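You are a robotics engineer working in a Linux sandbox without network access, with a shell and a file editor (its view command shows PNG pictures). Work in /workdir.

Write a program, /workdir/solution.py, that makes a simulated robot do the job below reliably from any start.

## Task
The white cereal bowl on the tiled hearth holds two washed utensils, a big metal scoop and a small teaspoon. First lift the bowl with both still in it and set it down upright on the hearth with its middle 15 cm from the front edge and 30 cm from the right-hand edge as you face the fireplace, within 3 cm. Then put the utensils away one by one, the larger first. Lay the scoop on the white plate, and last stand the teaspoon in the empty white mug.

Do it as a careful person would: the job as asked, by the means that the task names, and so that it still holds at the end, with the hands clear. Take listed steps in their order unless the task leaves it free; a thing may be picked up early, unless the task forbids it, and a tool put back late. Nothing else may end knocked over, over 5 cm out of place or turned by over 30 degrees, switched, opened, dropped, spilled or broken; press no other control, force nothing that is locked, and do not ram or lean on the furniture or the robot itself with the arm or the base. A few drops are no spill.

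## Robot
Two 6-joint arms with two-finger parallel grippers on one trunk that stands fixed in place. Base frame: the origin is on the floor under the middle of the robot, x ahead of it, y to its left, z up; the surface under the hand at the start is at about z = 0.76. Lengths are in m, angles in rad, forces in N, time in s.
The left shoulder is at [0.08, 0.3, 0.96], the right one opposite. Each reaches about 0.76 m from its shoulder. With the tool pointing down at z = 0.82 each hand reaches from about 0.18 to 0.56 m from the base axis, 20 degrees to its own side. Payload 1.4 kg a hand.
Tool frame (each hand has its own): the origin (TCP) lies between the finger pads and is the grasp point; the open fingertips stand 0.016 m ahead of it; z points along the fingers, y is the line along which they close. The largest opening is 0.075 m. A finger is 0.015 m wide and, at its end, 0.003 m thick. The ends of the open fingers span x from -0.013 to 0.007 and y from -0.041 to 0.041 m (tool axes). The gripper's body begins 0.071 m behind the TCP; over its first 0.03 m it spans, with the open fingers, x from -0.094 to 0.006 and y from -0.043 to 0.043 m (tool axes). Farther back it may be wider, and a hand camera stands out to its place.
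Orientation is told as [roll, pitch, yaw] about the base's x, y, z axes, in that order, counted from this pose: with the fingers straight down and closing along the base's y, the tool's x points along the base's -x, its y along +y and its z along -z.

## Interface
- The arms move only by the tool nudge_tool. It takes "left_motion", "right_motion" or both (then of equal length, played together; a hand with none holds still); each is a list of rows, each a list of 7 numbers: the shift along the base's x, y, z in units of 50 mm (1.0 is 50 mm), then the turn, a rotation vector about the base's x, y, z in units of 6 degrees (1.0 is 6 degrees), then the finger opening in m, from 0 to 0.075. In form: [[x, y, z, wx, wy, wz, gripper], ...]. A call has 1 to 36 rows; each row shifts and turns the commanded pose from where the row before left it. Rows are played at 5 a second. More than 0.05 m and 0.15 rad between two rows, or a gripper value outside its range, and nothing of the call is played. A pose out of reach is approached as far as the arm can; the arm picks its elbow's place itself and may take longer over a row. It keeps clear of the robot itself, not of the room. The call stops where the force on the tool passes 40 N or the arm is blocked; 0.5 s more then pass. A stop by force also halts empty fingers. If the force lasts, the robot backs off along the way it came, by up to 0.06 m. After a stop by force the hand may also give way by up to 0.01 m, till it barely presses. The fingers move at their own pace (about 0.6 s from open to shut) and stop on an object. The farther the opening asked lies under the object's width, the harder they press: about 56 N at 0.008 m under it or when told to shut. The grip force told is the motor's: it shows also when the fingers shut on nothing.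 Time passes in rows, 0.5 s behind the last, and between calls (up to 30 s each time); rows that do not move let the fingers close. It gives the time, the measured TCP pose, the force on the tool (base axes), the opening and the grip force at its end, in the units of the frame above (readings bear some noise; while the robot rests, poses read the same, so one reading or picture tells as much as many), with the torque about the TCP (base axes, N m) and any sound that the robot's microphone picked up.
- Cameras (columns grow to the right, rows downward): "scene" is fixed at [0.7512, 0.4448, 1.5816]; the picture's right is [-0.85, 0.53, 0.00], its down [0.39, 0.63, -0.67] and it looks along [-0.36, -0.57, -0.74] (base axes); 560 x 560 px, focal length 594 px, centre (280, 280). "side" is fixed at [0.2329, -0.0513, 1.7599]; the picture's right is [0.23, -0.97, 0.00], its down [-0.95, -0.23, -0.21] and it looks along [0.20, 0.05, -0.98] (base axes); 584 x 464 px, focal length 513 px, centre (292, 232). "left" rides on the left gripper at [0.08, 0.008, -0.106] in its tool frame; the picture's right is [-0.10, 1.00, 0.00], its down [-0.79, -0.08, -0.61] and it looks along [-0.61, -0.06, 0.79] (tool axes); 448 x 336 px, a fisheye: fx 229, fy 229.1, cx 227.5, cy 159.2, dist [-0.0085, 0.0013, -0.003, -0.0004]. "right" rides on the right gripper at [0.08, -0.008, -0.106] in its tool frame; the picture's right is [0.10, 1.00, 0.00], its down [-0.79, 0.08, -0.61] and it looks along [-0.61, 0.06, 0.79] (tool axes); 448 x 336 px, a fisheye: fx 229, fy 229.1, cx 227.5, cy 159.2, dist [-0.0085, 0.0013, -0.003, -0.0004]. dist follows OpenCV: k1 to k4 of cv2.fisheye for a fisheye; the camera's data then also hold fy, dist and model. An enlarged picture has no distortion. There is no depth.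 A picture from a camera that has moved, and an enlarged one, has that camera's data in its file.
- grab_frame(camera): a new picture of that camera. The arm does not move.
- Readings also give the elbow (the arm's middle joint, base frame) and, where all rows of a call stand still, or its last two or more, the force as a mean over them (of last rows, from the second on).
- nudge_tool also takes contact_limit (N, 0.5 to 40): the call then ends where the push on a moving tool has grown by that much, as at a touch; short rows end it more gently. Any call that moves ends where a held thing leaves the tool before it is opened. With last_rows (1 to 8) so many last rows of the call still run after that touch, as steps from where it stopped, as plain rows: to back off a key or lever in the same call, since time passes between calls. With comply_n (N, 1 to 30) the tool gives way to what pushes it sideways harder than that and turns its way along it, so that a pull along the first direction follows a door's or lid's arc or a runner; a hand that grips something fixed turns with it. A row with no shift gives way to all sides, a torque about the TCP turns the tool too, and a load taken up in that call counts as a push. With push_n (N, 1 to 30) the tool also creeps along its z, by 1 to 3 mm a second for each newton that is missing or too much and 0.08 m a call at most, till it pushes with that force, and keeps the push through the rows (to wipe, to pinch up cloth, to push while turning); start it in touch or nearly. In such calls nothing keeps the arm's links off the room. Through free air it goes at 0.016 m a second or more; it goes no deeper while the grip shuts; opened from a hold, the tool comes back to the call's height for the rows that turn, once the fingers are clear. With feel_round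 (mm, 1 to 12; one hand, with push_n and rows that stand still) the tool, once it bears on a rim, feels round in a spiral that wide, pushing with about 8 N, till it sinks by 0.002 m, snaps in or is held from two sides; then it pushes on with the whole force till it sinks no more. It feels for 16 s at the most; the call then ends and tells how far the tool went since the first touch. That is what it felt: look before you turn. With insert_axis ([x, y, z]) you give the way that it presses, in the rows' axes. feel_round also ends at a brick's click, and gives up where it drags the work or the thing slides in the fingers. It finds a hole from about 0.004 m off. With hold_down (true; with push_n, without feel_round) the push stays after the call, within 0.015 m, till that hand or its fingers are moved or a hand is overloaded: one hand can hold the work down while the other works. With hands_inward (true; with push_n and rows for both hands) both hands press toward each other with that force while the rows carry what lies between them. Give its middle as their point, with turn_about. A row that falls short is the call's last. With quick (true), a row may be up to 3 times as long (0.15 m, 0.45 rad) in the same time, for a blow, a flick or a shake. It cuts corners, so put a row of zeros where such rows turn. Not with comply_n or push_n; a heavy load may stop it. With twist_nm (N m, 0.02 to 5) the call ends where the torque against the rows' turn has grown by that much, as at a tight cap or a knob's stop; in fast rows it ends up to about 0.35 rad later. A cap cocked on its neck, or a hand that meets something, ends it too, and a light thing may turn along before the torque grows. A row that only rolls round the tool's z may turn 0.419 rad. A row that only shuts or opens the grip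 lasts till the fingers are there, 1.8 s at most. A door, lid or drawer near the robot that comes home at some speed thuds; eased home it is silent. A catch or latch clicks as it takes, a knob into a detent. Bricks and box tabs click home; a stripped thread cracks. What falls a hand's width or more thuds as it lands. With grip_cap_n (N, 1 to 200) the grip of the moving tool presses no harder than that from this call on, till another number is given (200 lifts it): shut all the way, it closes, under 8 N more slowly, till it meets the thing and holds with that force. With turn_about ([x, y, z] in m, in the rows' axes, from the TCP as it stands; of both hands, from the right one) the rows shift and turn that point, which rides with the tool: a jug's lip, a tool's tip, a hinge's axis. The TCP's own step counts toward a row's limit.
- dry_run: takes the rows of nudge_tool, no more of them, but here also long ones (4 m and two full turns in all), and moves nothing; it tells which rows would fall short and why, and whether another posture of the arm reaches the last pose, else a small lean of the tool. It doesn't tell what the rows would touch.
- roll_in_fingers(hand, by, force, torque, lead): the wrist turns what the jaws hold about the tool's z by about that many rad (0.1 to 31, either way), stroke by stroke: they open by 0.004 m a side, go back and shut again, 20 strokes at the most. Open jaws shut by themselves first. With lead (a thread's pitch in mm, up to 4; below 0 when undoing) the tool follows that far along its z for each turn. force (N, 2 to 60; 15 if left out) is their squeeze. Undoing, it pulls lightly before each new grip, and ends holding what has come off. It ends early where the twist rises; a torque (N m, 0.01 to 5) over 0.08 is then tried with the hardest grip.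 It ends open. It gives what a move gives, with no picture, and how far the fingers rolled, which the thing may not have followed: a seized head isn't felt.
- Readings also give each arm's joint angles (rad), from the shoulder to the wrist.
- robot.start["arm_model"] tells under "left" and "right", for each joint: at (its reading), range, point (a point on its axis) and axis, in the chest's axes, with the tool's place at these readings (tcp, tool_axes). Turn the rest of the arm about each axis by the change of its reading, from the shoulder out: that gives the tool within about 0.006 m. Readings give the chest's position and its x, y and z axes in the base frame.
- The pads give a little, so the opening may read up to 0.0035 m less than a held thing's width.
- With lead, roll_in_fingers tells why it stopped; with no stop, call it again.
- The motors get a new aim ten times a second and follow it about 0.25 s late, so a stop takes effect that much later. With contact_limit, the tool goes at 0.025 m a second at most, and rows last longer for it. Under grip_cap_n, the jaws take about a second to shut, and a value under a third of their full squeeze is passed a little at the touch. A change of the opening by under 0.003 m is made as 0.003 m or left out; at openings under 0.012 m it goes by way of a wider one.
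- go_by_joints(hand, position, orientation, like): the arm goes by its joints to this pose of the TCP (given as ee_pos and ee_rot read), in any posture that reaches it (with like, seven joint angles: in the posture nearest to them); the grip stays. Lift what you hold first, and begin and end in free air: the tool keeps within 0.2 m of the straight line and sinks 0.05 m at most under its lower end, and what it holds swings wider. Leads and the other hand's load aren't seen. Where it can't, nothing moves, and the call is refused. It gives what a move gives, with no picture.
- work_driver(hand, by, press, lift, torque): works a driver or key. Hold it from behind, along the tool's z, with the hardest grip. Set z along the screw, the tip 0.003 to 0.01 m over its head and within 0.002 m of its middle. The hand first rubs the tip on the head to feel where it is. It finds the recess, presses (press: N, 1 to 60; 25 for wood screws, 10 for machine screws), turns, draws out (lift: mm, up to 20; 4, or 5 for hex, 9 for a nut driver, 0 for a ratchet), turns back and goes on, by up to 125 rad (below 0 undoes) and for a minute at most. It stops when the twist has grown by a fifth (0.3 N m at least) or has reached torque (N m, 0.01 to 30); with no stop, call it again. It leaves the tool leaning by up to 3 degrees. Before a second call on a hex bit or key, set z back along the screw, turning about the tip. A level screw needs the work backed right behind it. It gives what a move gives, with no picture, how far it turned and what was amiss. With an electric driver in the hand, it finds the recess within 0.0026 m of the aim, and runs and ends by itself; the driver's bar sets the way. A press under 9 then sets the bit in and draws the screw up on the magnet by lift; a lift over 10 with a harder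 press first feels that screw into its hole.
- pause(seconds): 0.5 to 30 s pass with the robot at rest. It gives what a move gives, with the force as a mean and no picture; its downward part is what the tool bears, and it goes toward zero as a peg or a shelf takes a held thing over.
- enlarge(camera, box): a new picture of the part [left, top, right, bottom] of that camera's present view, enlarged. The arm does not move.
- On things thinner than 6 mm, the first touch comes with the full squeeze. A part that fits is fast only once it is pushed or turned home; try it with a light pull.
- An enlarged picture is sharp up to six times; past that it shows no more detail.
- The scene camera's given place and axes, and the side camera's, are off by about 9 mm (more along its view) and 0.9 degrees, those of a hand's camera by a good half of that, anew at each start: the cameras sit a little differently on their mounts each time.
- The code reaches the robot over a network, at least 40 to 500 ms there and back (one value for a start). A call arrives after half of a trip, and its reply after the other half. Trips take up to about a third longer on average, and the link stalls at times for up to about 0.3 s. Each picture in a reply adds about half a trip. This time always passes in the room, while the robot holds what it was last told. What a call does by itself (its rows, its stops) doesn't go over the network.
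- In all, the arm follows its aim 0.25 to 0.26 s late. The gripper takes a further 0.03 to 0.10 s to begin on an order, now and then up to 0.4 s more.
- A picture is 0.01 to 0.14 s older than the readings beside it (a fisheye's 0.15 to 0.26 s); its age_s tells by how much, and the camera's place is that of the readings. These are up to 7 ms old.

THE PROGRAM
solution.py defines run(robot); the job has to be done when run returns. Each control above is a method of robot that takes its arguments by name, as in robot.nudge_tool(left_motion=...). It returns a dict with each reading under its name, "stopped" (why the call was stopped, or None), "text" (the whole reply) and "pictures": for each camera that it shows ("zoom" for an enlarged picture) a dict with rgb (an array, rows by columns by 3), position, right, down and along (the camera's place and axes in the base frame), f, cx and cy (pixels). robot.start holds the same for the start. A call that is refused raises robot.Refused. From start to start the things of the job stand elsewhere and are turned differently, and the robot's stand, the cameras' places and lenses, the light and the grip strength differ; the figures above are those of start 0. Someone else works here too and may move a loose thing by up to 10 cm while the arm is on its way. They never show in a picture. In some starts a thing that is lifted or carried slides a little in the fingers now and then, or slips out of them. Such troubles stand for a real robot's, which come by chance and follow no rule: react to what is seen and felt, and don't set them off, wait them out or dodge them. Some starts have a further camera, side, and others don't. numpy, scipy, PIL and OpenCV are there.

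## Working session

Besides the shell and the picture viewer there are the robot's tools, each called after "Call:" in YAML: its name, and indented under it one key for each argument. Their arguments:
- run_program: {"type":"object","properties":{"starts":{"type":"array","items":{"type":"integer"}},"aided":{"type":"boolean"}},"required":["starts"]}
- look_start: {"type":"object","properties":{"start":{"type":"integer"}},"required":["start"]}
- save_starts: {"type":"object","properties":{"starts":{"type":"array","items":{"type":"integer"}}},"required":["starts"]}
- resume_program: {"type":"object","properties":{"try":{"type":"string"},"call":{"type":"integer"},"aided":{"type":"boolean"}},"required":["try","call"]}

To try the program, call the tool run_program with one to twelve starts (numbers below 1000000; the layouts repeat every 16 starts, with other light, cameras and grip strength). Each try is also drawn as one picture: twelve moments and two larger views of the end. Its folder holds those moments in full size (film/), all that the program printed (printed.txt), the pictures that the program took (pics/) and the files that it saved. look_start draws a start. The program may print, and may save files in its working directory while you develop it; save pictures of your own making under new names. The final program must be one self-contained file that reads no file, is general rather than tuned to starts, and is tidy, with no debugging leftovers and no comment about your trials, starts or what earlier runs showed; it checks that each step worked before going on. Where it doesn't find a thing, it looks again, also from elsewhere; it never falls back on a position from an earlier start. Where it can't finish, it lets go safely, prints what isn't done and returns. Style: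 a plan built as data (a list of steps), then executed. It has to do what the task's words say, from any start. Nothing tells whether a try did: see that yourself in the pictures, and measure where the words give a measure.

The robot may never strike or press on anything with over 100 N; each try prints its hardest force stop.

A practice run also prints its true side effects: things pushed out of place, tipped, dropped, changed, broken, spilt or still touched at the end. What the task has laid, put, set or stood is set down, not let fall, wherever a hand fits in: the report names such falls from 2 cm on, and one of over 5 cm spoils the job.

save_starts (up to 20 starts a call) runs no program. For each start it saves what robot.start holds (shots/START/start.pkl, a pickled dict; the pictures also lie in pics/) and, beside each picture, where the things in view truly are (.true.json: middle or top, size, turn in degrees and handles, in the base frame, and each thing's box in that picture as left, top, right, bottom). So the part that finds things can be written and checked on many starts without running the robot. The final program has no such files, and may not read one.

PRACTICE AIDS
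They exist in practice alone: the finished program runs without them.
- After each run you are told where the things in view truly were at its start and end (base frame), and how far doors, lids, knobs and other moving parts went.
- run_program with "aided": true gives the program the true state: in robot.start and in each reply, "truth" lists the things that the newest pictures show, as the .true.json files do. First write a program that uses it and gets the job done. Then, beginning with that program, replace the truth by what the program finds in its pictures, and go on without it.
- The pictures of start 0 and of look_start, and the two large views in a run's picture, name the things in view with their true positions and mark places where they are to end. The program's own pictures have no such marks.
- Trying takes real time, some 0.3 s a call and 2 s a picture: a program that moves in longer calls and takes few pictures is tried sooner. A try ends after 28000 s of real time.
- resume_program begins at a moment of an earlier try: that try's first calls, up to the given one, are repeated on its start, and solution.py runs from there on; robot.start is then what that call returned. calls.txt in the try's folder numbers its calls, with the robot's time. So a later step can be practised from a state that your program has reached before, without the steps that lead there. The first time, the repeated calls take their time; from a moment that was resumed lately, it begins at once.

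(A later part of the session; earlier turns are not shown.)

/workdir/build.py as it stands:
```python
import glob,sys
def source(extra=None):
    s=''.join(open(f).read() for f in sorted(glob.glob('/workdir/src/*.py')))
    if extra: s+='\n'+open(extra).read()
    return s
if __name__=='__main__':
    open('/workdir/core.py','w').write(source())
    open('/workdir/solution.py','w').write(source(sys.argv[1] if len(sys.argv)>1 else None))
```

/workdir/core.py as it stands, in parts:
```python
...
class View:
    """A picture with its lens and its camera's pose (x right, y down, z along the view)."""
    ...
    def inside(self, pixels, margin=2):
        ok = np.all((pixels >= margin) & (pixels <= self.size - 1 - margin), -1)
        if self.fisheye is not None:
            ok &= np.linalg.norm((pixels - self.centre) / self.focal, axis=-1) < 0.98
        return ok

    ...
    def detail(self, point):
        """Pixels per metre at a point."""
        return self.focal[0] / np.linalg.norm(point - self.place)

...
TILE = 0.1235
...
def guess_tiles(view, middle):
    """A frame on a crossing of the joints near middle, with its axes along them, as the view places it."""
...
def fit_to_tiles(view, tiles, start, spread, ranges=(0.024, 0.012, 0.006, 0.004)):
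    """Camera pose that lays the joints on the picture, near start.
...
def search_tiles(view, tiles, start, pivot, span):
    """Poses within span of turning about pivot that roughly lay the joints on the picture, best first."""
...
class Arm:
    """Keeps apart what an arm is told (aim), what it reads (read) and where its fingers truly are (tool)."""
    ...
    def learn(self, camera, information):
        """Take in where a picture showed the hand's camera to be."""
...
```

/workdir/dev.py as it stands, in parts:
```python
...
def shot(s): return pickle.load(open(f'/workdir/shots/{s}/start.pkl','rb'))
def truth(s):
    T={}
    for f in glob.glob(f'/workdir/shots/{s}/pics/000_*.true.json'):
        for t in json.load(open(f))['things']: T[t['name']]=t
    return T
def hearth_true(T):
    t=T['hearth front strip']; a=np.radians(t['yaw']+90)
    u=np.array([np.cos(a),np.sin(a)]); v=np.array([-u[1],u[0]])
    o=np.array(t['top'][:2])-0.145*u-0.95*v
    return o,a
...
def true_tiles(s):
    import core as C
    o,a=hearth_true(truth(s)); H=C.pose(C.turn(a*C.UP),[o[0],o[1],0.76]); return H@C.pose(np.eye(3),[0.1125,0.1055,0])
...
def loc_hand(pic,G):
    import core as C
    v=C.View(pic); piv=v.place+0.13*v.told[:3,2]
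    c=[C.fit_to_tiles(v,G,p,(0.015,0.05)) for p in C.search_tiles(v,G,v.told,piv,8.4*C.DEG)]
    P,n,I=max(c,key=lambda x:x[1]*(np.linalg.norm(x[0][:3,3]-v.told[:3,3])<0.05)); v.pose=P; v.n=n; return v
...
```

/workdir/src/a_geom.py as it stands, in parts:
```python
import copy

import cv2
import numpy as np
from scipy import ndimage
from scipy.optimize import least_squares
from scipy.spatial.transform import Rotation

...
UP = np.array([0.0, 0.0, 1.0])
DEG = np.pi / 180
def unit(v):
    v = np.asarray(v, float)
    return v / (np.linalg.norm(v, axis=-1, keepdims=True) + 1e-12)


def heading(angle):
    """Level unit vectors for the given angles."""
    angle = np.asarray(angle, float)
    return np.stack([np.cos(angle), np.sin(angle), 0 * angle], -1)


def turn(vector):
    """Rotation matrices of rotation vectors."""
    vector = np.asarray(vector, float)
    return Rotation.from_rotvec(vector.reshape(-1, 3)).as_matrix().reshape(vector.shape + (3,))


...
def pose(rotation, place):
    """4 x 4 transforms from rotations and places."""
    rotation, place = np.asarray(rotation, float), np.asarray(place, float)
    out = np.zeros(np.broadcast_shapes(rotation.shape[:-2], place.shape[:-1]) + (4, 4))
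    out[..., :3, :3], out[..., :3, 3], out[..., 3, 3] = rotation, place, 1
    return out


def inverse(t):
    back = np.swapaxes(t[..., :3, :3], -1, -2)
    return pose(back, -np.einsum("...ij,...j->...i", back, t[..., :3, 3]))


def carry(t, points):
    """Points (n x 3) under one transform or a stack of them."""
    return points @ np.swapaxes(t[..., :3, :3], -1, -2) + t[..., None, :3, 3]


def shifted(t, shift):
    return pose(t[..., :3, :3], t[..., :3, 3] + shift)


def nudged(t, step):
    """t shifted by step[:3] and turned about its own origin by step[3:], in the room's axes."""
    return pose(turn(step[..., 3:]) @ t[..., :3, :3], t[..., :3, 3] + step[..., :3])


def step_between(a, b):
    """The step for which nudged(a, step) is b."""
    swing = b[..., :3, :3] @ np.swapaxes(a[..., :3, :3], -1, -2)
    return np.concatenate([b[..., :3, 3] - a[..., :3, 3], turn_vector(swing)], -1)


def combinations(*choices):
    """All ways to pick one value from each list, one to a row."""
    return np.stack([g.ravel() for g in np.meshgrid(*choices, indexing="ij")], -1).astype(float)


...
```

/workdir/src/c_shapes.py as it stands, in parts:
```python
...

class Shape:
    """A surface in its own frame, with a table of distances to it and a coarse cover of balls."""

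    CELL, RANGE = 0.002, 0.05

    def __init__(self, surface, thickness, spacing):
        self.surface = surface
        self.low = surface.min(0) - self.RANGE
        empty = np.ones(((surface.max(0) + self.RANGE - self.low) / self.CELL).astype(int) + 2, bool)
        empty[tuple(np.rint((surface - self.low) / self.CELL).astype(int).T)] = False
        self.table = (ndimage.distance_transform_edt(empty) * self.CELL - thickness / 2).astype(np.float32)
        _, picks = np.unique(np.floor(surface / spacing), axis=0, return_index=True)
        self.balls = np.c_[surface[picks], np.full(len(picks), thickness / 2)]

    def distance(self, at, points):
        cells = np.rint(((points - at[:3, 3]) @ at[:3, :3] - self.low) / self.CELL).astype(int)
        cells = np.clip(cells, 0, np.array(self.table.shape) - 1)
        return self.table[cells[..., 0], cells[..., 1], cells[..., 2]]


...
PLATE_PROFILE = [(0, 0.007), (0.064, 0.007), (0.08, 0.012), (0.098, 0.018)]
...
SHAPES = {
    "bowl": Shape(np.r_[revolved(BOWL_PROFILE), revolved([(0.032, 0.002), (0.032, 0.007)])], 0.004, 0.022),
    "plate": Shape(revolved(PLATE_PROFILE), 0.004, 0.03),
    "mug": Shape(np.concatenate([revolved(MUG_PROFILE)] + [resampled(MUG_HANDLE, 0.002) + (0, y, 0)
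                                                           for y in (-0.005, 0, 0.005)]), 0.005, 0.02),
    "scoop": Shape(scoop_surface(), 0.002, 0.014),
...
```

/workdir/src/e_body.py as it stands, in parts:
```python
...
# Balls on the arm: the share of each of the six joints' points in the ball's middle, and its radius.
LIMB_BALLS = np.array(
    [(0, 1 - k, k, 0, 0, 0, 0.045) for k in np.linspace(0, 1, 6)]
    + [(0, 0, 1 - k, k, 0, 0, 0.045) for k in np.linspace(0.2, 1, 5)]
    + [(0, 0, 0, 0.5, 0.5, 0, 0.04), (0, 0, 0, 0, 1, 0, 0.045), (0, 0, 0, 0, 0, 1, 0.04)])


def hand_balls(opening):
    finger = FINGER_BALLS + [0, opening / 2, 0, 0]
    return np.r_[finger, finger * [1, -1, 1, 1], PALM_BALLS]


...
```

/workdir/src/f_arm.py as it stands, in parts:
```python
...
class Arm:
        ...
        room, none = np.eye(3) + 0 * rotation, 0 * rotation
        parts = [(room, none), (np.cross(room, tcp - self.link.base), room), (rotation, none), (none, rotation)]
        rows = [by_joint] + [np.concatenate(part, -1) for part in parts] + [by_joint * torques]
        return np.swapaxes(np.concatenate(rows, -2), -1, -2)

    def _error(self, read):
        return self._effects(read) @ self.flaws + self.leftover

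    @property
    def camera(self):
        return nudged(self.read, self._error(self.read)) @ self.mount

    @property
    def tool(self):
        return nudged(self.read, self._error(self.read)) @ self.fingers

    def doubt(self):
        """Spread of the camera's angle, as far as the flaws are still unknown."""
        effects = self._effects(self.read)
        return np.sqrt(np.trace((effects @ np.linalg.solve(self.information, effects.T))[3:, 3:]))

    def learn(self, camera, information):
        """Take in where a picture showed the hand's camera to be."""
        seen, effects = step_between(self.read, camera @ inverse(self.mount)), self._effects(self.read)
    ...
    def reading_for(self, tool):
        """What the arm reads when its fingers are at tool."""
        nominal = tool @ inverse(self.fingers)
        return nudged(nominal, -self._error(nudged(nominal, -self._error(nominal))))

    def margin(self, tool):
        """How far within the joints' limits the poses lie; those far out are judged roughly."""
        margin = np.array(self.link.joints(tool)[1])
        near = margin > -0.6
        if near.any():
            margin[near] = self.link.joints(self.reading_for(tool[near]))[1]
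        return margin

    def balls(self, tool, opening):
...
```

View /workdir/v/m2.png

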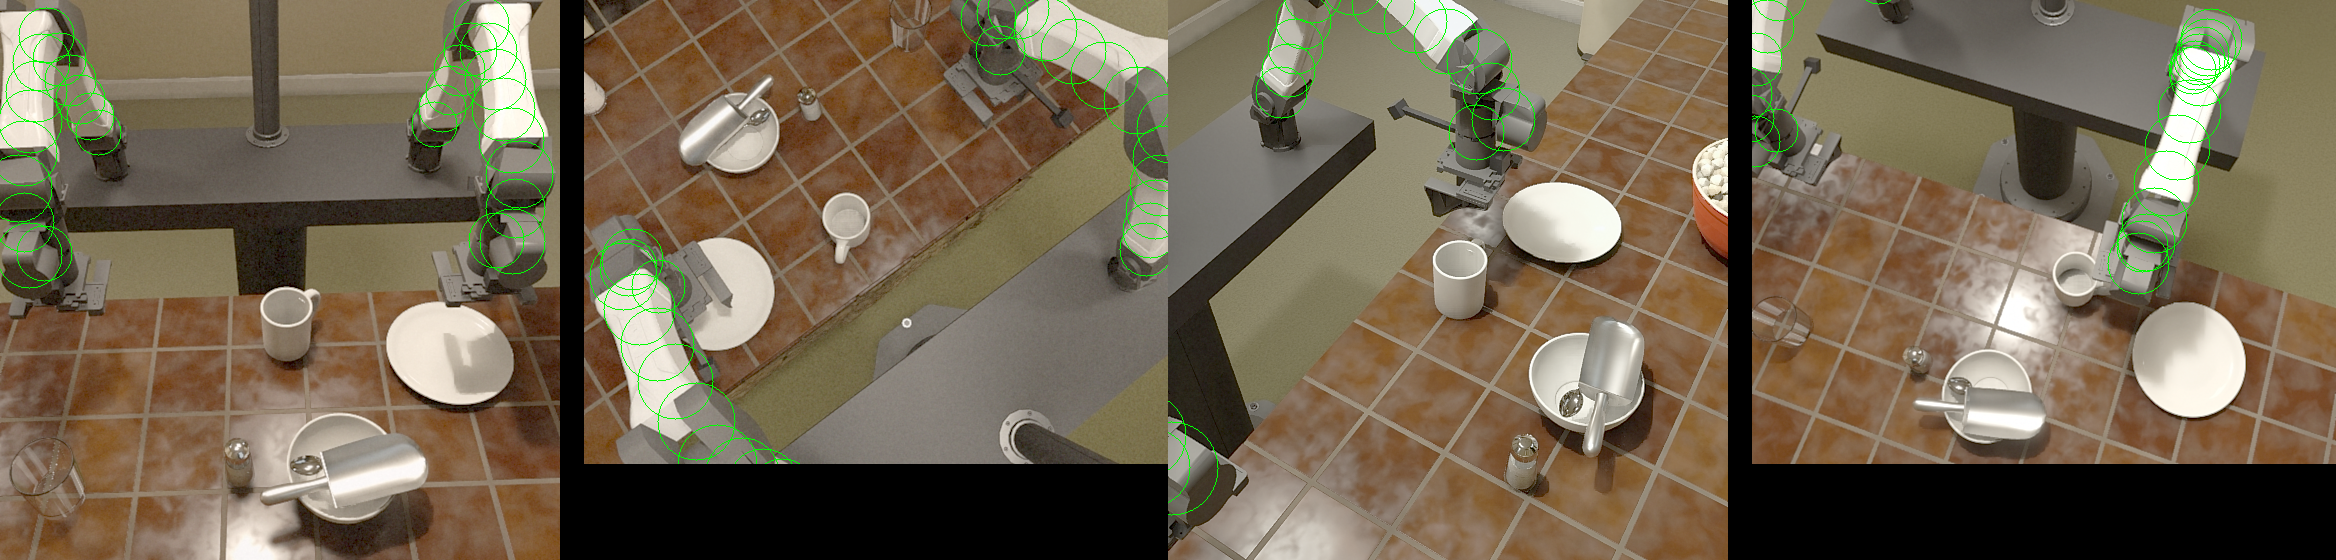

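```bash
cd /workdir && sed -i 's/(0, 0, 0, 0, 1, 0, 0.045)/(0, 0, 0, 0, 1, 0, 0.056)/' src/e_body.py && python3 - <<'EOF'
s=open('/workdir/src/f_arm.py').read()
s=s.replace('''    @property
    def tool(self):
        return nudged(self.read, self._error(self.read)) @ self.fingers
''','''    @property
    def tool(self):
        return self.truly(self.read)

    def truly(self, read):
        """Where the fingers are at these readings."""
        return nudged(read, self._error(read)) @ self.fingers
''')
s=s.replace('''        margin = np.array(self.link.joints(tool)[1])
        near = margin > -0.6
        if near.any():
            margin[near] = self.link.joints(self.reading_for(tool[near]))[1]
        return margin
''','''        margin = self.link.joints(tool)[1]
        near = (margin > -0.4) & (margin < 0.3)
        if near.any():
            margin[near] = self.link.joints(nudged(tool[near] @ inverse(self.fingers),
                                                   -self._error(tool[near])))[1]
        return margin
''')
s=s.replace('"""How far within the joints\' limits the poses lie; those far out are judged roughly."""','"""How far within the joints\' limits a stack of poses lies."""')
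open('/workdir/src/f_arm.py','w').write(s)
s=open('/workdir/src/c_shapes.py').read()
s=s.replace('''        cells = np.rint(((points - at[:3, 3]) @ at[:3, :3] - self.low) / self.CELL).astype(int)
        cells = np.clip(cells, 0, np.array(self.table.shape) - 1)
        return self.table[cells[..., 0], cells[..., 1], cells[..., 2]]
''','''        return table_values(self.table, ((points - at[:3, 3]) @ at[:3, :3] - self.low) / self.CELL)
''')
s=s.replace('''class Shape:''','''def table_values(table, cells):
    """Entries of a 3-d table at the nearest cells; 1 outside it."""
    flat = cells.reshape(-1, 3).T
    return ndimage.map_coordinates(table, flat, order=0, cval=1.0).reshape(cells.shape[:-1])


class Shape:''')
s=s.replace("CELL, RANGE = 0.002, 0.05","CELL, RANGE = 0.002, 0.07")
open('/workdir/src/c_shapes.py','w').write(s)
EOF
cat > src/g_room.py <<'EOF'

# ----------------------------------------------------------------------------- room to move

LEVEL = 0.76
TRUNK = np.array([(-0.15, -0.42, 0), (0.12, 0.42, 0.88)])
SAFE = 0.03


class Room:
    """What is known to stand on the hearth: the job's things, and whatever else as a table of distances."""

    LOW, HIGH, CELL = np.array([0.0, -0.8, LEVEL]), np.array([1.15, 0.8, LEVEL + 0.4]), 0.01

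    def __init__(self):
        self.things = {}
        self.clutter = np.ones((2, 2, 2), np.float32)

    def having(self, **things):
        """The same room with things elsewhere, or gone (None)."""
        other = copy.copy(self)
        other.things = {name: at for name, at in {**self.things, **things}.items() if at is not None}
        return other

    def gaps(self, balls, spare=None, floor=True):
        """Free distance round each ball; spare holds balls of the other arm."""
        points = balls[..., :3]
        gaps = np.linalg.norm(points - np.clip(points, *TRUNK), axis=-1)
        if floor:
            gaps = np.minimum(gaps, points[..., 2] - LEVEL)
        gaps = np.minimum(gaps, table_values(self.clutter, (points - self.LOW) / self.CELL))
        for name, at in self.things.items():
            gaps = np.minimum(gaps, SHAPES[name].distance(at, points))
        if spare is not None:
            gaps = np.minimum(gaps, cKDTree(spare[:, :3]).query(points, distance_upper_bound=0.2)[0] - 0.07)
        return gaps - balls[..., 3]

    def arm_gaps(self, arm, tools, opening, spare=None):
        """Free distance round the arm at these poses; the fingertips may come closer than the rest."""
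        balls = arm.balls(tools, opening)
        tips = np.linalg.norm(balls[..., :3] - tools[..., None, :3, 3], axis=-1) < opening / 2 + 0.015
        return (self.gaps(balls, spare) + 0.005 * tips)[..., :-len(UPPER_ARM_BALLS)].min(-1)

    def load_gaps(self, tools, load, floor=True):
        """Free distance round the things that a hand carries (name: pose in the tool frame)."""
        gaps = np.ones(tools.shape[:-2])
        for name, held in load.items():
            balls = SHAPES[name].balls
            middles = carry(tools @ held, balls[:, :3])
            cover = np.concatenate([middles, 0 * middles[..., :1] + balls[:, 3:]], -1)
            gaps = np.minimum(gaps, self.gaps(cover, floor=floor).min(-1))
        return gaps


def safest(paths, gaps, costs):
    """The path that best keeps its distance, wherever its ends allow that; None if all come too close."""
    steps = np.linalg.norm(np.diff(paths[..., :3, 3], axis=1), axis=-1)
    run = np.concatenate([0 * steps[:, :1], np.cumsum(steps, 1)], 1)
    wanted = np.minimum(gaps[:, :1] + 0.15 * run, gaps[:, -1:] + 0.15 * (run[:, -1:] - run))
    lack = (np.minimum(wanted, SAFE) - gaps).max(1)
    blocked = (np.minimum(wanted - 0.006, SAFE / 2) - gaps).max(1) > 0
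    total = np.where(blocked, np.inf, costs + 60 * np.maximum(lack, 0))
    return paths[total.argmin()] if np.isfinite(total.min()) else None


def free_route(arm, room, start, end, load, spare):
    """A path on which the joints run evenly from start to end, with a detour if need be."""
    first, last = arm.link.joints(arm.reading_for(np.array([start, end])))[0]
    share = np.linspace(0, 1, 31)[:, None]
    rng = np.random.default_rng(0)
    for size in (0.25, 0.5, 0.9):
        detours = size * rng.normal(size=(60, 2, 1, 6)) * rng.uniform(0, 1, (60, 1, 1, 1)) * [0.5, 1, 1, 1, 1, 0.7]
        detours[:12] = 0
        detours[:12, 0, 0, 1] = -size * np.linspace(0, 1.5, 12)
        joints = (first + share * (last - first) + detours[:, 0] * np.sin(np.pi * share) ** 0.8
                  + 0.4 * detours[:, 1] * np.sin(2 * np.pi * share))
        low, high = np.minimum.reduce([arm.link.low + 0.08, first, last]), np.maximum.reduce([arm.link.high - 0.08, first, last])
        reads = arm.link.tool(np.clip(joints, low, high))
        paths = arm.truly(reads)
        gaps = np.minimum(room.arm_gaps(arm, paths, arm.opening, spare), room.load_gaps(paths, load))
        astray = np.abs(arm.link.joints(reads)[0] - np.clip(joints, low, high)).max((1, 2)) > 0.05
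        path = safest(paths, gaps, np.where(astray, np.inf, np.linalg.norm(detours, axis=(1, 3))[:, 0]))
        if path is not None:
            return path
    return None


def level_route(arm, room, start, end, load, spare):
    """A path that turns the tool about the vertical only, as low and straight as the room allows."""
    middle = load["bowl"][:3, 3]
    a, b = start @ pose(np.eye(3), middle), end @ pose(np.eye(3), middle)
    share = np.linspace(0, 1, 31)[:, None]
    travel = np.clip((share - 0.1) / 0.8, 0, 1)
    rise = np.clip(np.minimum(share, 1 - share) / 0.2, 0, 1)
    bow = np.sin(np.pi * travel)
    detours = combinations([0, 0.025, 0.05, 0.075, 0.1], [-0.12, -0.06, 0, 0.06], [-0.12, -0.06, 0, 0.06, 0.12],
                           [-0.6, 0, 0.6])
    up, x, y, spin = detours.T[..., None, None]
    step = step_between(a, b)
    ways = [step, np.r_[step[:3], step[3:] - 2 * np.pi * unit(step[3:])]][:1 + (abs(step[5]) > 2.2)]
    paths = np.concatenate([
        nudged(a, travel * way + rise * up * np.eye(6)[2] + bow * (x * np.eye(6)[0] + y * np.eye(6)[1]
                                                                   + spin * np.eye(6)[5]))
        for way in ways]) @ pose(np.eye(3), -middle)
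    costs = np.tile(8 * detours[:, 0] + 2 * np.hypot(*detours[:, 1:3].T) + 0.3 * np.abs(detours[:, 3]), len(ways))
    margins = arm.margin(paths)
    smooth = np.abs(np.diff(arm.link.joints(paths)[0], axis=1)).max((1, 2)) < 0.5
    ok = smooth & (margins.min(1) > min(0.05, margins[0, 0] - 0.03, margins[0, -1] - 0.03))
    if not ok.any():
        return None
    paths = paths[ok]
    gaps = np.minimum(room.arm_gaps(arm, paths, 0.01, spare), room.load_gaps(paths, load, floor=False))
    return safest(paths, gaps, costs[ok])
EOF
python3 - <<'EOF'
s=open('/workdir/src/e_body.py').read()
a=s.index('LIMB_BALLS = '); b=s.index('def hand_balls')
s=s[:a]+'''UPPER_ARM_BALLS = [(0, 1 - k, k, 0, 0, 0, 0.045) for k in np.linspace(0, 0.8, 5)]
LIMB_BALLS = np.array(
    [(0, 0, 0, 0.5, 0.5, 0, 0.04), (0, 0, 0, 0, 1, 0, 0.056), (0, 0, 0, 0, 0, 1, 0.04)]
    + [(0, 0, 1 - k, k, 0, 0, 0.045) for k in np.linspace(0, 1, 6)] + UPPER_ARM_BALLS)


'''+s[b:]
open('/workdir/src/e_body.py','w').write(s)
s=open('/workdir/src/a_geom.py').read()
s=s.replace("from scipy.spatial.transform","from scipy.spatial import cKDTree\nfrom scipy.spatial.transform")
s=s.replace("import copy\n","import copy\nfrom dataclasses import dataclass\nfrom typing import Callable\n")
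open('/workdir/src/a_geom.py','w').write(s)
EOF
cat > src/h_grasps.py <<'EOF'

# ----------------------------------------------------------------------------- ways to hold things and put them down

BOWL_RADIUS, BOWL_HEIGHT, WALL_SLOPE = 0.0735, 0.068, 17 * DEG
GOAL = np.array([0.15, 0.30, 0])  # from the front edge, from the right-hand edge
STANDOFF = 0.06
ROOMY = 0.08  # least distance of a joint from its limit


def frames(y, z, place):
    return pose(np.stack([np.cross(y, z), y, z], -1), place)


def rim_grasps():
    """Pinches on the bowl's wall, all round the rim, more or less slanted along it; and their costs."""
    around, slant, flip = combinations(np.arange(0, 360, 10) * DEG, np.arange(-70, 71, 10) * DEG, [1, -1]).T
    normal = heading(around) * np.cos(WALL_SLOPE) - UP * np.sin(WALL_SLOPE)
    down = -heading(around) * np.sin(WALL_SLOPE) - UP * np.cos(WALL_SLOPE)
    along = np.einsum("nij,nj->ni", turn(normal * slant[:, None]), down)
    place = heading(around) * BOWL_RADIUS + UP * BOWL_HEIGHT + 0.011 * down
    return frames(normal * flip[:, None], along, place), slant ** 2


def handle_grasps(stations, leans, rolls, depth):
    """Pinches across a handle that runs along x: leaning along it, rolled round it; and their costs."""
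    x, lean, roll, flip = combinations(stations, np.array(leans) * DEG, np.array(rolls) * DEG, [1, -1]).T
    axes = turn(roll[:, None] * [1, 0, 0]) @ turn(lean[:, None] * [0, 1, 0])
    place = x[:, None] * [1, 0, 0] + depth * axes[:, :, 2]
    costs = 0.3 * lean ** 2 + 20 * np.abs(x - stations[0])
    return frames(axes[:, :, 1] * flip[:, None], -axes[:, :, 2], place), costs, roll


def scoop_grasps():
    grasps, costs, roll = handle_grasps([0.045, 0.055, 0.065], range(-60, 71, 10), range(-180, 180, 15), 0.0)
    return grasps, costs + 0.2 * np.minimum(np.abs(roll), 1.5)


def spoon_grasps():
    rolls = [r + side for side in (0, 180) for r in range(-45, 46, 15)]
    grasps, costs, roll = handle_grasps([-0.045, -0.035, -0.053], range(-70, 71, 10), rolls, 0.0)
    return grasps, costs + 2 * np.sin(roll) ** 2


def bowl_places(room, hearth):
    spins = np.arange(-180, 180, 15) * DEG
    return hearth @ pose(turn(spins[:, None] * UP), GOAL), np.zeros(len(spins))


def rested(poses, name, support, at):
    """The poses moved up or down till the thing just touches its support."""
    points = carry(poses, SHAPES[name].surface[::7])
    radii = np.linalg.norm(points[..., :2] - at[:2, 3], axis=-1)
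    radius, height = np.array(support).T
    ground = np.interp(radii, radius, height + 0.002, right=0) + at[2, 3]
    return shifted(poses, (ground - points[..., 2]).max(-1)[:, None] * UP)


def scoop_places(room, hearth):
    """The scoop, hollow up, over the middle of the plate."""
    plate = room.things["plate"]
    spin, dip, out = combinations(np.arange(0, 360, 15) * DEG, [0, -6 * DEG, -14 * DEG], [0.045, 0.03]).T
    poses = pose(turn(spin[:, None] * UP) @ turn(dip[:, None] * [0, 1, 0]), plate[:3, 3] + heading(spin) * out[:, None])
    return rested(poses, "scoop", PLATE_PROFILE, plate), 8 * dip ** 2 + 10 * (0.045 - out)


def spoon_places(room, hearth):
    """The teaspoon standing on its tip in the mug, upright or leaning toward the rim."""
    mug = room.things["mug"]
    spin, lean, toward = combinations(np.arange(0, 360, 15) * DEG, [0, 14 * DEG], np.arange(0, 360, 60) * DEG).T
    keep = (lean > 0) | (toward == 0)
    spin, lean, toward = spin[keep], lean[keep], toward[keep]
    axes = turn(heading(toward) * lean[:, None]) @ turn(spin[:, None] * UP) @ turn(np.array([0, np.pi / 2, 0]))
    return pose(axes, mug[:3, 3] + 0.046 * UP - axes[:, :, 0] * 0.033), 2 * lean


@dataclass
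class Errand:
    """How one thing is taken and where it goes."""
    thing: str
    grasps: tuple  # poses of the tool in the thing's frame, and their costs
    places: Callable  # gives poses for the thing, and their costs
    opening: float  # of the fingers, coming and going
    rise: float  # straight up after the grasp
    descent: float  # straight down at the place
    riders: tuple = ()


BOWL = Errand("bowl", rim_grasps(), bowl_places, 0.034, 0.03, 0.03, riders=("scoop", "spoon"))
SCOOP = Errand("scoop", scoop_grasps(), scoop_places, 0.045, 0.05, 0.04)
SPOON = Errand("spoon", spoon_grasps(), spoon_places, 0.03, 0.05, 0.105)


def backed_off(tools, distance):
    """The poses drawn back, half way between straight up and along the fingers."""
    return shifted(tools, unit(UP - tools[..., :3, 2]) * distance)


def handling_costs(arm, room, errand, tools, lift):
    """How awkward it is to have the hand at these poses, to draw it back and to lift it; inf where it can't be."""
    flat = tools.reshape(-1, 4, 4)
    costs = np.full(len(flat), np.inf)
    margins = arm.link.joints(flat)[1]
    left = np.flatnonzero((margins > -0.3) & (flat[:, 2, 2] < 0.35))
    margins, gaps = np.ones(len(flat)), np.ones(len(flat))
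    checks = [(0, 0), (0, lift), (STANDOFF, 0), (0.015, 0), (0.035, 0), (0, lift / 2)]
    for back, up in checks[:3]:
        margins[left] = np.minimum(margins[left], arm.margin(shifted(backed_off(flat[left], back), up * UP)))
        left = left[margins[left] > ROOMY]
    for back, up in checks:
        if len(left):
            way = shifted(backed_off(flat[left], back), up * UP)
            around = room.having(**dict.fromkeys((errand.thing,) + errand.riders)) if up else room
            gaps[left] = np.minimum(gaps[left], around.arm_gaps(arm, way, errand.opening))
            left = left[gaps[left] > 0.004]
    costs[left] = (3 * np.maximum(0.3 - margins[left], 0) + 80 * np.maximum(0.014 - gaps[left], 0))
    return costs.reshape(tools.shape[:-2])
EOF
python3 build.py && python3 -c "import time; t=time.time(); import core; print(time.time()-t, [(k,len(v.balls),v.table.shape) for k,v in core.SHAPES.items()], len(core.SCOOP.grasps[0]),len(core.SPOON.grasps[0]))"
```

```text
1.0026299953460693 [('bowl', 120, (145, 145, 104)), ('plate', 52, (169, 169, 77)), ('mug', 76, (126, 109, 115)), ('scoop', 142, (182, 109, 89)), ('spoon', 60, (142, 86, 78))] 2016 1260
```

```bash
cd /workdir && cat > src/i_sight.py <<'EOF'

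# ----------------------------------------------------------------------------- cameras on the tiles

def same_tiles(tiles, other):
    """The frame on the joints of tiles that lies nearest to other."""
    relative = inverse(tiles) @ other
    quarters = np.round(np.arctan2(relative[1, 0], relative[0, 0]) / (np.pi / 2))
    return tiles @ pose(turn(quarters * np.pi / 2 * UP), np.round(relative[:3, 3] / TILE) * TILE)


class Sight:
    """Takes pictures and finds each camera's true pose from the joints between the tiles."""

    def __init__(self, robot, arms):
        self.robot, self.arms = robot, arms
        self.fixed, self.tiles = {}, None

    def anchor(self):
        """Lay out the tiles where the fixed cameras, on the mean, see them. False if none of them does."""
        found = {}
        for name in self.robot.start["pictures"].keys() - self.arms.keys():
            view = View(self.robot.grab_frame(camera=name)["pictures"][name])
            tiles = guess_tiles(view, np.array([0.55, 0, LEVEL]))
            at, count, _ = fit_to_tiles(view, tiles, view.told, (0.02, 0.03))
            if count > 50:
                found[name] = tiles, at
        if not found:
            return False
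        first = found[min(found)][0]
        self.tiles = nudged(first, np.mean([step_between(first, same_tiles(t, first)) for t, _ in found.values()], 0))
        self.fixed = {name: same_tiles(self.tiles, t) @ inverse(t) @ at for name, (t, at) in sorted(found.items())}
        return True

    def _place_hand(self, view, arm):
        """Find a hand's camera on the tiles and teach the arm; where that fails, go by the arm."""
        expected, doubt = arm.camera, arm.doubt()
        spread = (0.004 + 0.25 * doubt, 0.012 + doubt + 0.01 * bool(arm.load))
        starts = [expected]
        if doubt > 0.012:
            pivot = carry(expected, 0.13 * UP[None])[0]
            starts += list(search_tiles(view, self.tiles, expected, pivot, min(2.5 * doubt, 8.4 * DEG)))
        fits = [fit_to_tiles(view, self.tiles, start, spread) for start in starts]
        fits = [fit for fit in fits if fit[1] >= 30
                and np.all(np.abs(step_between(expected, fit[0])) < 3 * np.repeat(spread, 3))]
        view.placed = bool(fits)
        if fits:
            at, _, information = max(fits, key=lambda fit: fit[1])
            arm.learn(at, information)
        view.pose = at if fits else arm.camera

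    def _mask(self, view, own):
        """Mark what the arms hide."""
        pixels = np.stack(np.meshgrid(*(np.arange(0, n, 4.0) + 1.5 for n in view.size)), -1)
        rays = view.rays(pixels)
        balls = np.concatenate([arm.balls(arm.tool, arm.width) for arm in self.arms.values()])
        if own in self.arms:
            arm = self.arms[own]
            balls = balls[np.linalg.norm(balls[:, :3] - view.place, axis=1) > balls[:, 3] + 0.03]
        offsets = balls[:, :3] - view.place
        sines = (balls[:, 3] + (0.001 if own in self.arms else 0.004)) / np.linalg.norm(offsets, axis=1)
        covered = (rays @ unit(offsets).T > np.sqrt(np.maximum(1 - sines ** 2, 0))).any(-1)
        view.hidden = cv2.resize(covered.astype(np.float32), None, fx=4, fy=4)[:view.size[1], :view.size[0]]

    def view(self, camera):
        view = View(self.robot.grab_frame(camera=camera)["pictures"][camera])
        view.camera = camera
        if camera in self.fixed:
            view.pose = self.fixed[camera]
        else:
            self._place_hand(view, self.arms[camera])
        self._mask(view, camera)
        return view

    def zoom(self, view, middle, radius):
        """A sharper picture of a ball-shaped part of the room, or None if the view doesn't show it."""
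        pixel = view.pixels(middle)
        half = max(radius * view.detail(middle), view.size[0] / 12)
        if not view.inside(pixel, 5):
            return None
        half = min(half, view.size.min() / 2 - 1)
        pixel = np.clip(pixel, half, view.size - half)
        box = [int(value) for value in np.r_[pixel - half, pixel + half]]
        near = View(self.robot.enlarge(camera=view.camera, box=box)["pictures"]["zoom"])
        near.camera, near.pose = view.camera, view.pose @ inverse(view.told) @ near.told
        self._mask(near, view.camera)
        return near
EOF
cat > t_sight.py <<'EOF'
from dev import *; from core import *; import time
np.set_printoptions(precision=1,suppress=True,linewidth=170)
class Rb:
    def __init__(s,d,only): s.start=dict(d); s.start['pictures']={k:v for k,v in d['pictures'].items() if k not in only}; s.p=dict(d['pictures'])
    def grab_frame(s,camera): return {'pictures':{camera:s.p[camera]}}
for only in ((),('side',)):
  bad=0;n=0
  for s in list(range(32)):
    d=shot(s); rb=Rb(d,only); arms={k:Arm(rb,k) for k in('left','right')}; S=Sight(rb,arms); ok=S.anchor(); G=true_tiles(s)
    W=same_tiles(G,S.tiles)@inverse(S.tiles)
    out=[]
    for k in arms:
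        t=time.time(); v=S.view(k); t=time.time()-t; ref=loc_hand(d['pictures'][k],G)
        e=step_between(W@v.pose,ref.pose); n+=1
        if np.abs(e[:3]).max()>0.004 or not v.placed: bad+=1; print(s,k,v.placed,ref.n,e*1000,'grid off',step_between(S.tiles,same_tiles(G,S.tiles))[:2]*1000,round(t,2))
  print(only,bad,n)
EOF
python3 build.py && python3 t_sight.py
```

```text
() 0 64
('side',) 0 64
```

```bash
cd /workdir && cat >> src/h_grasps.py <<'EOF'


@dataclass
class Way:
    """One way to run an errand."""
    cost: float
    arm: Arm
    grasp: np.ndarray
    place: np.ndarray


def best_ways(arm, room, errand, grasps, grasp_costs, places, place_costs, each=False):
    """The cheapest pairs of a grasp and a place, cheapest first; with each, the cheapest pair for each place."""
    without = room.having(**dict.fromkeys((errand.thing,) + errand.riders))
    before, _ = arm.link.joints(room.things[errand.thing] @ grasps)
    tools = places[:, None] @ grasps
    after, margins = arm.link.joints(tools)
    bounds = grasp_costs + place_costs[:, None] + 0.06 * np.abs(after - before).sum(-1)
    bounds[margins < -0.3] = np.inf
    costs = np.full(bounds.shape, np.inf)
    while True:
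        bounds[bounds >= (costs.min(1, keepdims=True) if each else costs.min() + 0.15)] = np.inf
        batch = np.argsort(bounds, axis=None)[:min(600, np.isfinite(bounds).sum())]
        if not len(batch):
            break
        batch = np.unravel_index(batch, bounds.shape)
        costs[batch] = bounds[batch] + handling_costs(arm, without, errand, tools[batch], errand.descent)
        bounds[batch] = np.inf
    pairs = zip(range(len(costs)), costs.argmin(1)) if each else \
        zip(*np.unravel_index(np.argsort(costs, axis=None)[:12], costs.shape))
    return [Way(costs[p, g], arm, grasps[g], places[p]) for p, g in pairs if np.isfinite(costs[p, g])]


def all_ways(arms, room, errand, places, each=False):
    """Ways to take a thing from where it is to one of the places, with either arm, cheapest first."""
    grasps, grasp_costs = errand.grasps
    tools, ways = room.things[errand.thing] @ grasps, []
    for arm in arms:
        costs = grasp_costs + 1.5 * (1 + tools[:, 2, 2]) ** 2 + handling_costs(arm, room, errand, tools, errand.rise)
        ok = np.isfinite(costs)
        if ok.any():
            ways += best_ways(arm, room, errand, grasps[ok], costs[ok], *places, each=each)
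    return sorted(ways, key=lambda way: way.cost)


def after_errand(room, errand, place):
    """The room once the thing is at place, and what rides in it too."""
    move = place @ inverse(room.things[errand.thing])
    return room.having(**{name: move @ room.things[name] for name in (errand.thing,) + errand.riders
                          if name in room.things})
EOF
python3 build.py && cat > t_plan.py <<'EOF'
from dev import *; from core import *; import time,sys
np.set_printoptions(precision=2,suppress=True,linewidth=170)
TS,_=pickle.load(open('scoopfit.pkl','rb'))
SC=inverse(pose(np.eye(3),[0.604,-0.02,0.76]))@TS
SP=pose(turn(-np.pi/2*UP),[0,-0.001,0.064])
def true_room(T,W=np.eye(4)):
    o,a=hearth_true(T); H=W@pose(turn(a*UP),np.r_[o,0.76]); room=Room()
    B0=W@pose(turn(a*UP),np.r_[T['cereal bowl']['centre'][:2],0.76]); my=T['mug']['yaw']*DEG
    room.things=dict(bowl=B0,scoop=B0@SC,spoon=B0@SP,mug=W@pose(turn(my*UP),np.r_[T['mug']['centre'][:2],0.76]-0.0185*heading(my)),plate=W@pose(np.eye(3),np.r_[T['side plate']['centre'][:2],0.76]))
    hc=lambda u,v:carry(H,np.array([[u,v,0]]))[0,:2]
    cyl=[(hc(0.36,0.25),0.04,0.852),(carry(B0,np.array([[-0.02,-0.14,0]]))[0,:2],0.021,0.848),(hc(0.465,1.087),0.12,0.889),(hc(0.611,0.832),0.032,0.89)]
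    X=np.stack(np.meshgrid(*[np.arange(l,h+1e-6,Room.CELL) for l,h in zip(Room.LOW,Room.HIGH)],indexing='ij'),-1)
    room.clutter=np.min([np.hypot(np.maximum(np.linalg.norm(X[...,:2]-c,axis=-1)-r,0),np.maximum(X[...,2]-top,0)) for c,r,top in cyl],0).astype(np.float32)
    return room,H
class Rb: pass
def desc(w,room,e):
    T=room.things[e.thing]@w.grasp; P=w.place@w.grasp
    return f"{w.arm.side[0]} {w.cost:.2f} z{T[:3,2]}->{P[:3,2]} at{w.grasp[:3,3]*100}"
if __name__=='__main__':
  for s in map(int,sys.argv[1:]):
    rb=Rb(); rb.start=shot(s); arms=[Arm(rb,k) for k in('left','right')]; room,H=true_room(truth(s)); t=time.time()
    ways=all_ways(arms,room,BOWL,bowl_places(room,H),each=True); print('==',s,len(ways),round(time.time()-t,1)); best=(np.inf,)
    seen={}
    for w in ways:
        if w.cost+0.5>best[0]: break
        key=w.place.tobytes()
        if key in seen: continue
        seen[key]=1
        r1=after_errand(room,BOWL,w.place); a=all_ways(arms,r1,SCOOP,scoop_places(r1,H))
        if not a: continue
        r2=after_errand(r1,SCOOP,a[0].place); b=all_ways(arms,r2,SPOON,spoon_places(r2,H))
        if not b: continue
        tot=w.cost+a[0].cost+b[0].cost
        if tot<best[0]: best=(tot,w,a[0],b[0],r1,r2)
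    print('  time',round(time.time()-t,1),'yaws',len(seen))
    if len(best)>1:
        _,w,a,b,r1,r2=best; print('  bowl',desc(w,room,BOWL),'spin',round(step_between(room.things['bowl'],w.place)[5]/DEG)); print('  scoop',desc(a,r1,SCOOP)); print('  spoon',desc(b,r2,SPOON))
    elif ways: print('  bowl only',desc(ways[0],room,BOWL))
EOF
(python3 t_plan.py 0 1 2 3 4 5 6 7 > /tmp/p1 2>&1 & python3 t_plan.py 8 9 10 11 12 13 14 15 > /tmp/p2 2>&1; wait; cat /tmp/p1 /tmp/p2)
```

```text
== 0 29 0.1
  time 3.8 yaws 19
  bowl r 0.21 z[ 0.27  0.1  -0.96]->[ 0.12  0.26 -0.96] at[-6.6  -2.4   5.75] spin 45
  scoop r 0.94 z[ 0.31  0.21 -0.93]->[ 0.56  0.02 -0.83] at[6.5 0.  0. ]
  spoon r 0.46 z[ 0.35 -0.35 -0.87]->[-0.22  0.84 -0.5 ] at[-4.5  0.   0. ]
== 1 28 0.1
  time 2.5 yaws 12
  bowl l 0.48 z[ 0.41  0.16 -0.9 ]->[ 0.4  -0.18 -0.9 ] at[-6.09  3.51  5.75] spin -45
  scoop r 1.19 z[ 0.24  0.63 -0.74]->[ 0.28  0.48 -0.83] at[6.5 0.  0. ]
  spoon r 1.05 z[ 0.12  0.12 -0.98]->[ 0.    1.   -0.07] at[-4.5  0.   0. ]
== 2 29 0.1
  time 3.8 yaws 20
  bowl r 0.18 z[ 0.27  0.1  -0.96]->[ 0.12  0.26 -0.96] at[-6.6  -2.4   5.75] spin 45
  scoop r 1.19 z[ 0.17  0.3  -0.94]->[ 0.48  0.17 -0.86] at[6.5 0.  0. ]
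  spoon r 0.46 z[ 0.35 -0.35 -0.87]->[-0.22  0.84 -0.5 ] at[-4.5  0.   0. ]
== 3 9 0.0
  time 0.6 yaws 9
  bowl only l 0.69 z[ 0.66 -0.19 -0.73]->[ 0.33 -0.59 -0.73] at[-6.92 -1.22  5.75]
== 4 12 0.0
  time 1.3 yaws 12
  bowl l 0.73 z[ 0.64 -0.24 -0.73]->[-0.07 -0.68 -0.73] at[-4.52 -5.38  5.75] spin -75
  scoop l 1.72 z[ 0.37 -0.67 -0.64]->[ 0.48  0.72 -0.5 ] at[6.5 0.  0. ]
  spoon r 1.28 z[ 0.17  0.04 -0.98]->[ 0.    1.   -0.07] at[-4.5  0.   0. ]
== 5 28 0.1
  time 4.1 yaws 21
  bowl r 0.19 z[ 0.27  0.1  -0.96]->[ 0.12  0.26 -0.96] at[-6.6  -2.4   5.75] spin 45
  scoop r 1.26 z[ 0.56  0.28 -0.78]->[ 0.76  0.18 -0.63] at[6.5 0.  0. ]
  spoon r 0.56 z[ 0.35 -0.35 -0.87]->[ 0.75 -0.43 -0.5 ] at[-4.5  0.   0. ]
== 6 11 0.0
  time 1.4 yaws 11
  bowl r 1.25 z[ 0.55  0.57 -0.61]->[ 0.38  0.69 -0.61] at[-6.09  3.51  5.75] spin 15
  scoop r 1.34 z[ 0.41  0.43 -0.8 ]->[ 0.65  0.28 -0.71] at[6.5 0.  0. ]
  spoon r 0.83 z[ 0.09 -0.33 -0.94]->[ 0.66 -0.66 -0.34] at[-5.3  0.   0. ]
== 7 21 0.1
  time 2.3 yaws 13
  bowl r 0.27 z[ 0.34 -0.01 -0.94]->[ 0.33  0.08 -0.94] at[-6.09 -3.51  5.75] spin 15
  scoop r 0.83 z[ 0.07  0.06 -1.  ]->[ 0.27  0.04 -0.96] at[6.5 0.  0. ]
  spoon r 0.58 z[ 0.13 -0.48 -0.87]->[ 0.61 -0.61 -0.5 ] at[-4.5  0.   0. ]
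== 8 29 0.0
  time 2.8 yaws 13
  bowl l 1.20 z[ 0.32 -0.72 -0.61]->[ 0.64 -0.47 -0.61] at[-6.92 -1.22  5.75] spin 30
  scoop r 1.41 z[ 0.41  0.4  -0.82]->[ 0.65  0.29 -0.7 ] at[6.5 0.  0. ]
  spoon r 0.44 z[ 0.25 -0.43 -0.87]->[-0.43  0.75 -0.5 ] at[-4.5  0.   0. ]
== 9 19 0.0
  time 3.7 yaws 19
  bowl r 1.35 z[ 0.64  0.47 -0.61]->[ 0.49  0.61 -0.61] at[-5.38  4.52  5.75] spin 15
  scoop r 1.35 z[ 0.58  0.13 -0.81]->[ 0.73  0.14 -0.67] at[6.5 0.  0. ]
  spoon r 0.53 z[ 0.13 -0.48 -0.87]->[-0.22  0.84 -0.5 ] at[-4.5  0.   0. ]
== 10 14 0.1
  time 1.6 yaws 14
  bowl l 0.97 z[ 0.55 -0.4  -0.73]->[ 0.68 -0.07 -0.73] at[-6.92  1.22  5.75] spin 30
  scoop l 1.70 z[ 0.61 -0.35 -0.71]->[ 0.53  0.52 -0.67] at[4.5 0.  0. ]
  spoon l 0.50 z[ 0.48 -0.13 -0.87]->[ 0.43  0.75 -0.5 ] at[-4.5  0.   0. ]
== 11 28 0.1
  time 3.3 yaws 16
  bowl l 0.97 z[ 0.43 -0.53 -0.73]->[ 0.55 -0.4  -0.73] at[-6.6  -2.4   5.75] spin 15
  scoop r 1.42 z[ 0.5   0.28 -0.82]->[ 0.65  0.29 -0.7 ] at[6.5 0.  0. ]
  spoon l 0.51 z[ 0.13 -0.48 -0.87]->[ 0.75  0.43 -0.5 ] at[-4.5  0.   0. ]
== 12 31 0.1
  time 3.9 yaws 22
  bowl r 0.19 z[ 0.27  0.1  -0.96]->[ 0.05  0.29 -0.96] at[-6.6  -2.4   5.75] spin 60
  scoop r 1.00 z[ 0.25  0.28 -0.93]->[ 0.56  0.02 -0.83] at[6.5 0.  0. ]
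  spoon r 0.47 z[ 0.43 -0.25 -0.87]->[ 0.    0.87 -0.5 ] at[-4.5  0.   0. ]
== 13 33 0.1
  time 4.4 yaws 23
  bowl r 0.27 z[ 0.21  0.26 -0.94]->[ 0.14  0.31 -0.94] at[-6.6  -2.4   5.75] spin 15
  scoop r 1.30 z[ 0.21  0.33 -0.92]->[ 0.38  0.32 -0.87] at[6.5 0.  0. ]
  spoon r 0.43 z[ 0.13 -0.48 -0.87]->[-0.22  0.84 -0.5 ] at[-4.5  0.   0. ]
== 14 28 0.1
  time 3.5 yaws 17
  bowl r 0.89 z[ 0.52  0.44 -0.73]->[ 0.38  0.56 -0.73] at[-6.09  3.51  5.75] spin 15
  scoop r 0.92 z[ 0.37  0.02 -0.93]->[ 0.53  0.16 -0.83] at[6.5 0.  0. ]
  spoon r 0.45 z[ 0.13 -0.48 -0.87]->[-0.22  0.84 -0.5 ] at[-4.5  0.   0. ]
== 15 25 0.1
  time 2.6 yaws 15
  bowl l 0.80 z[ 0.22 -0.64 -0.73]->[ 0.38 -0.56 -0.73] at[-7.03  0.    5.75] spin 15
  scoop r 1.63 z[ 0.41  0.43 -0.8 ]->[ 0.65  0.28 -0.71] at[6.5 0.  0. ]
  spoon r 0.80 z[ 0.04 -0.17 -0.98]->[ 0.    0.98 -0.17] at[-3.5  0.   0. ]
```

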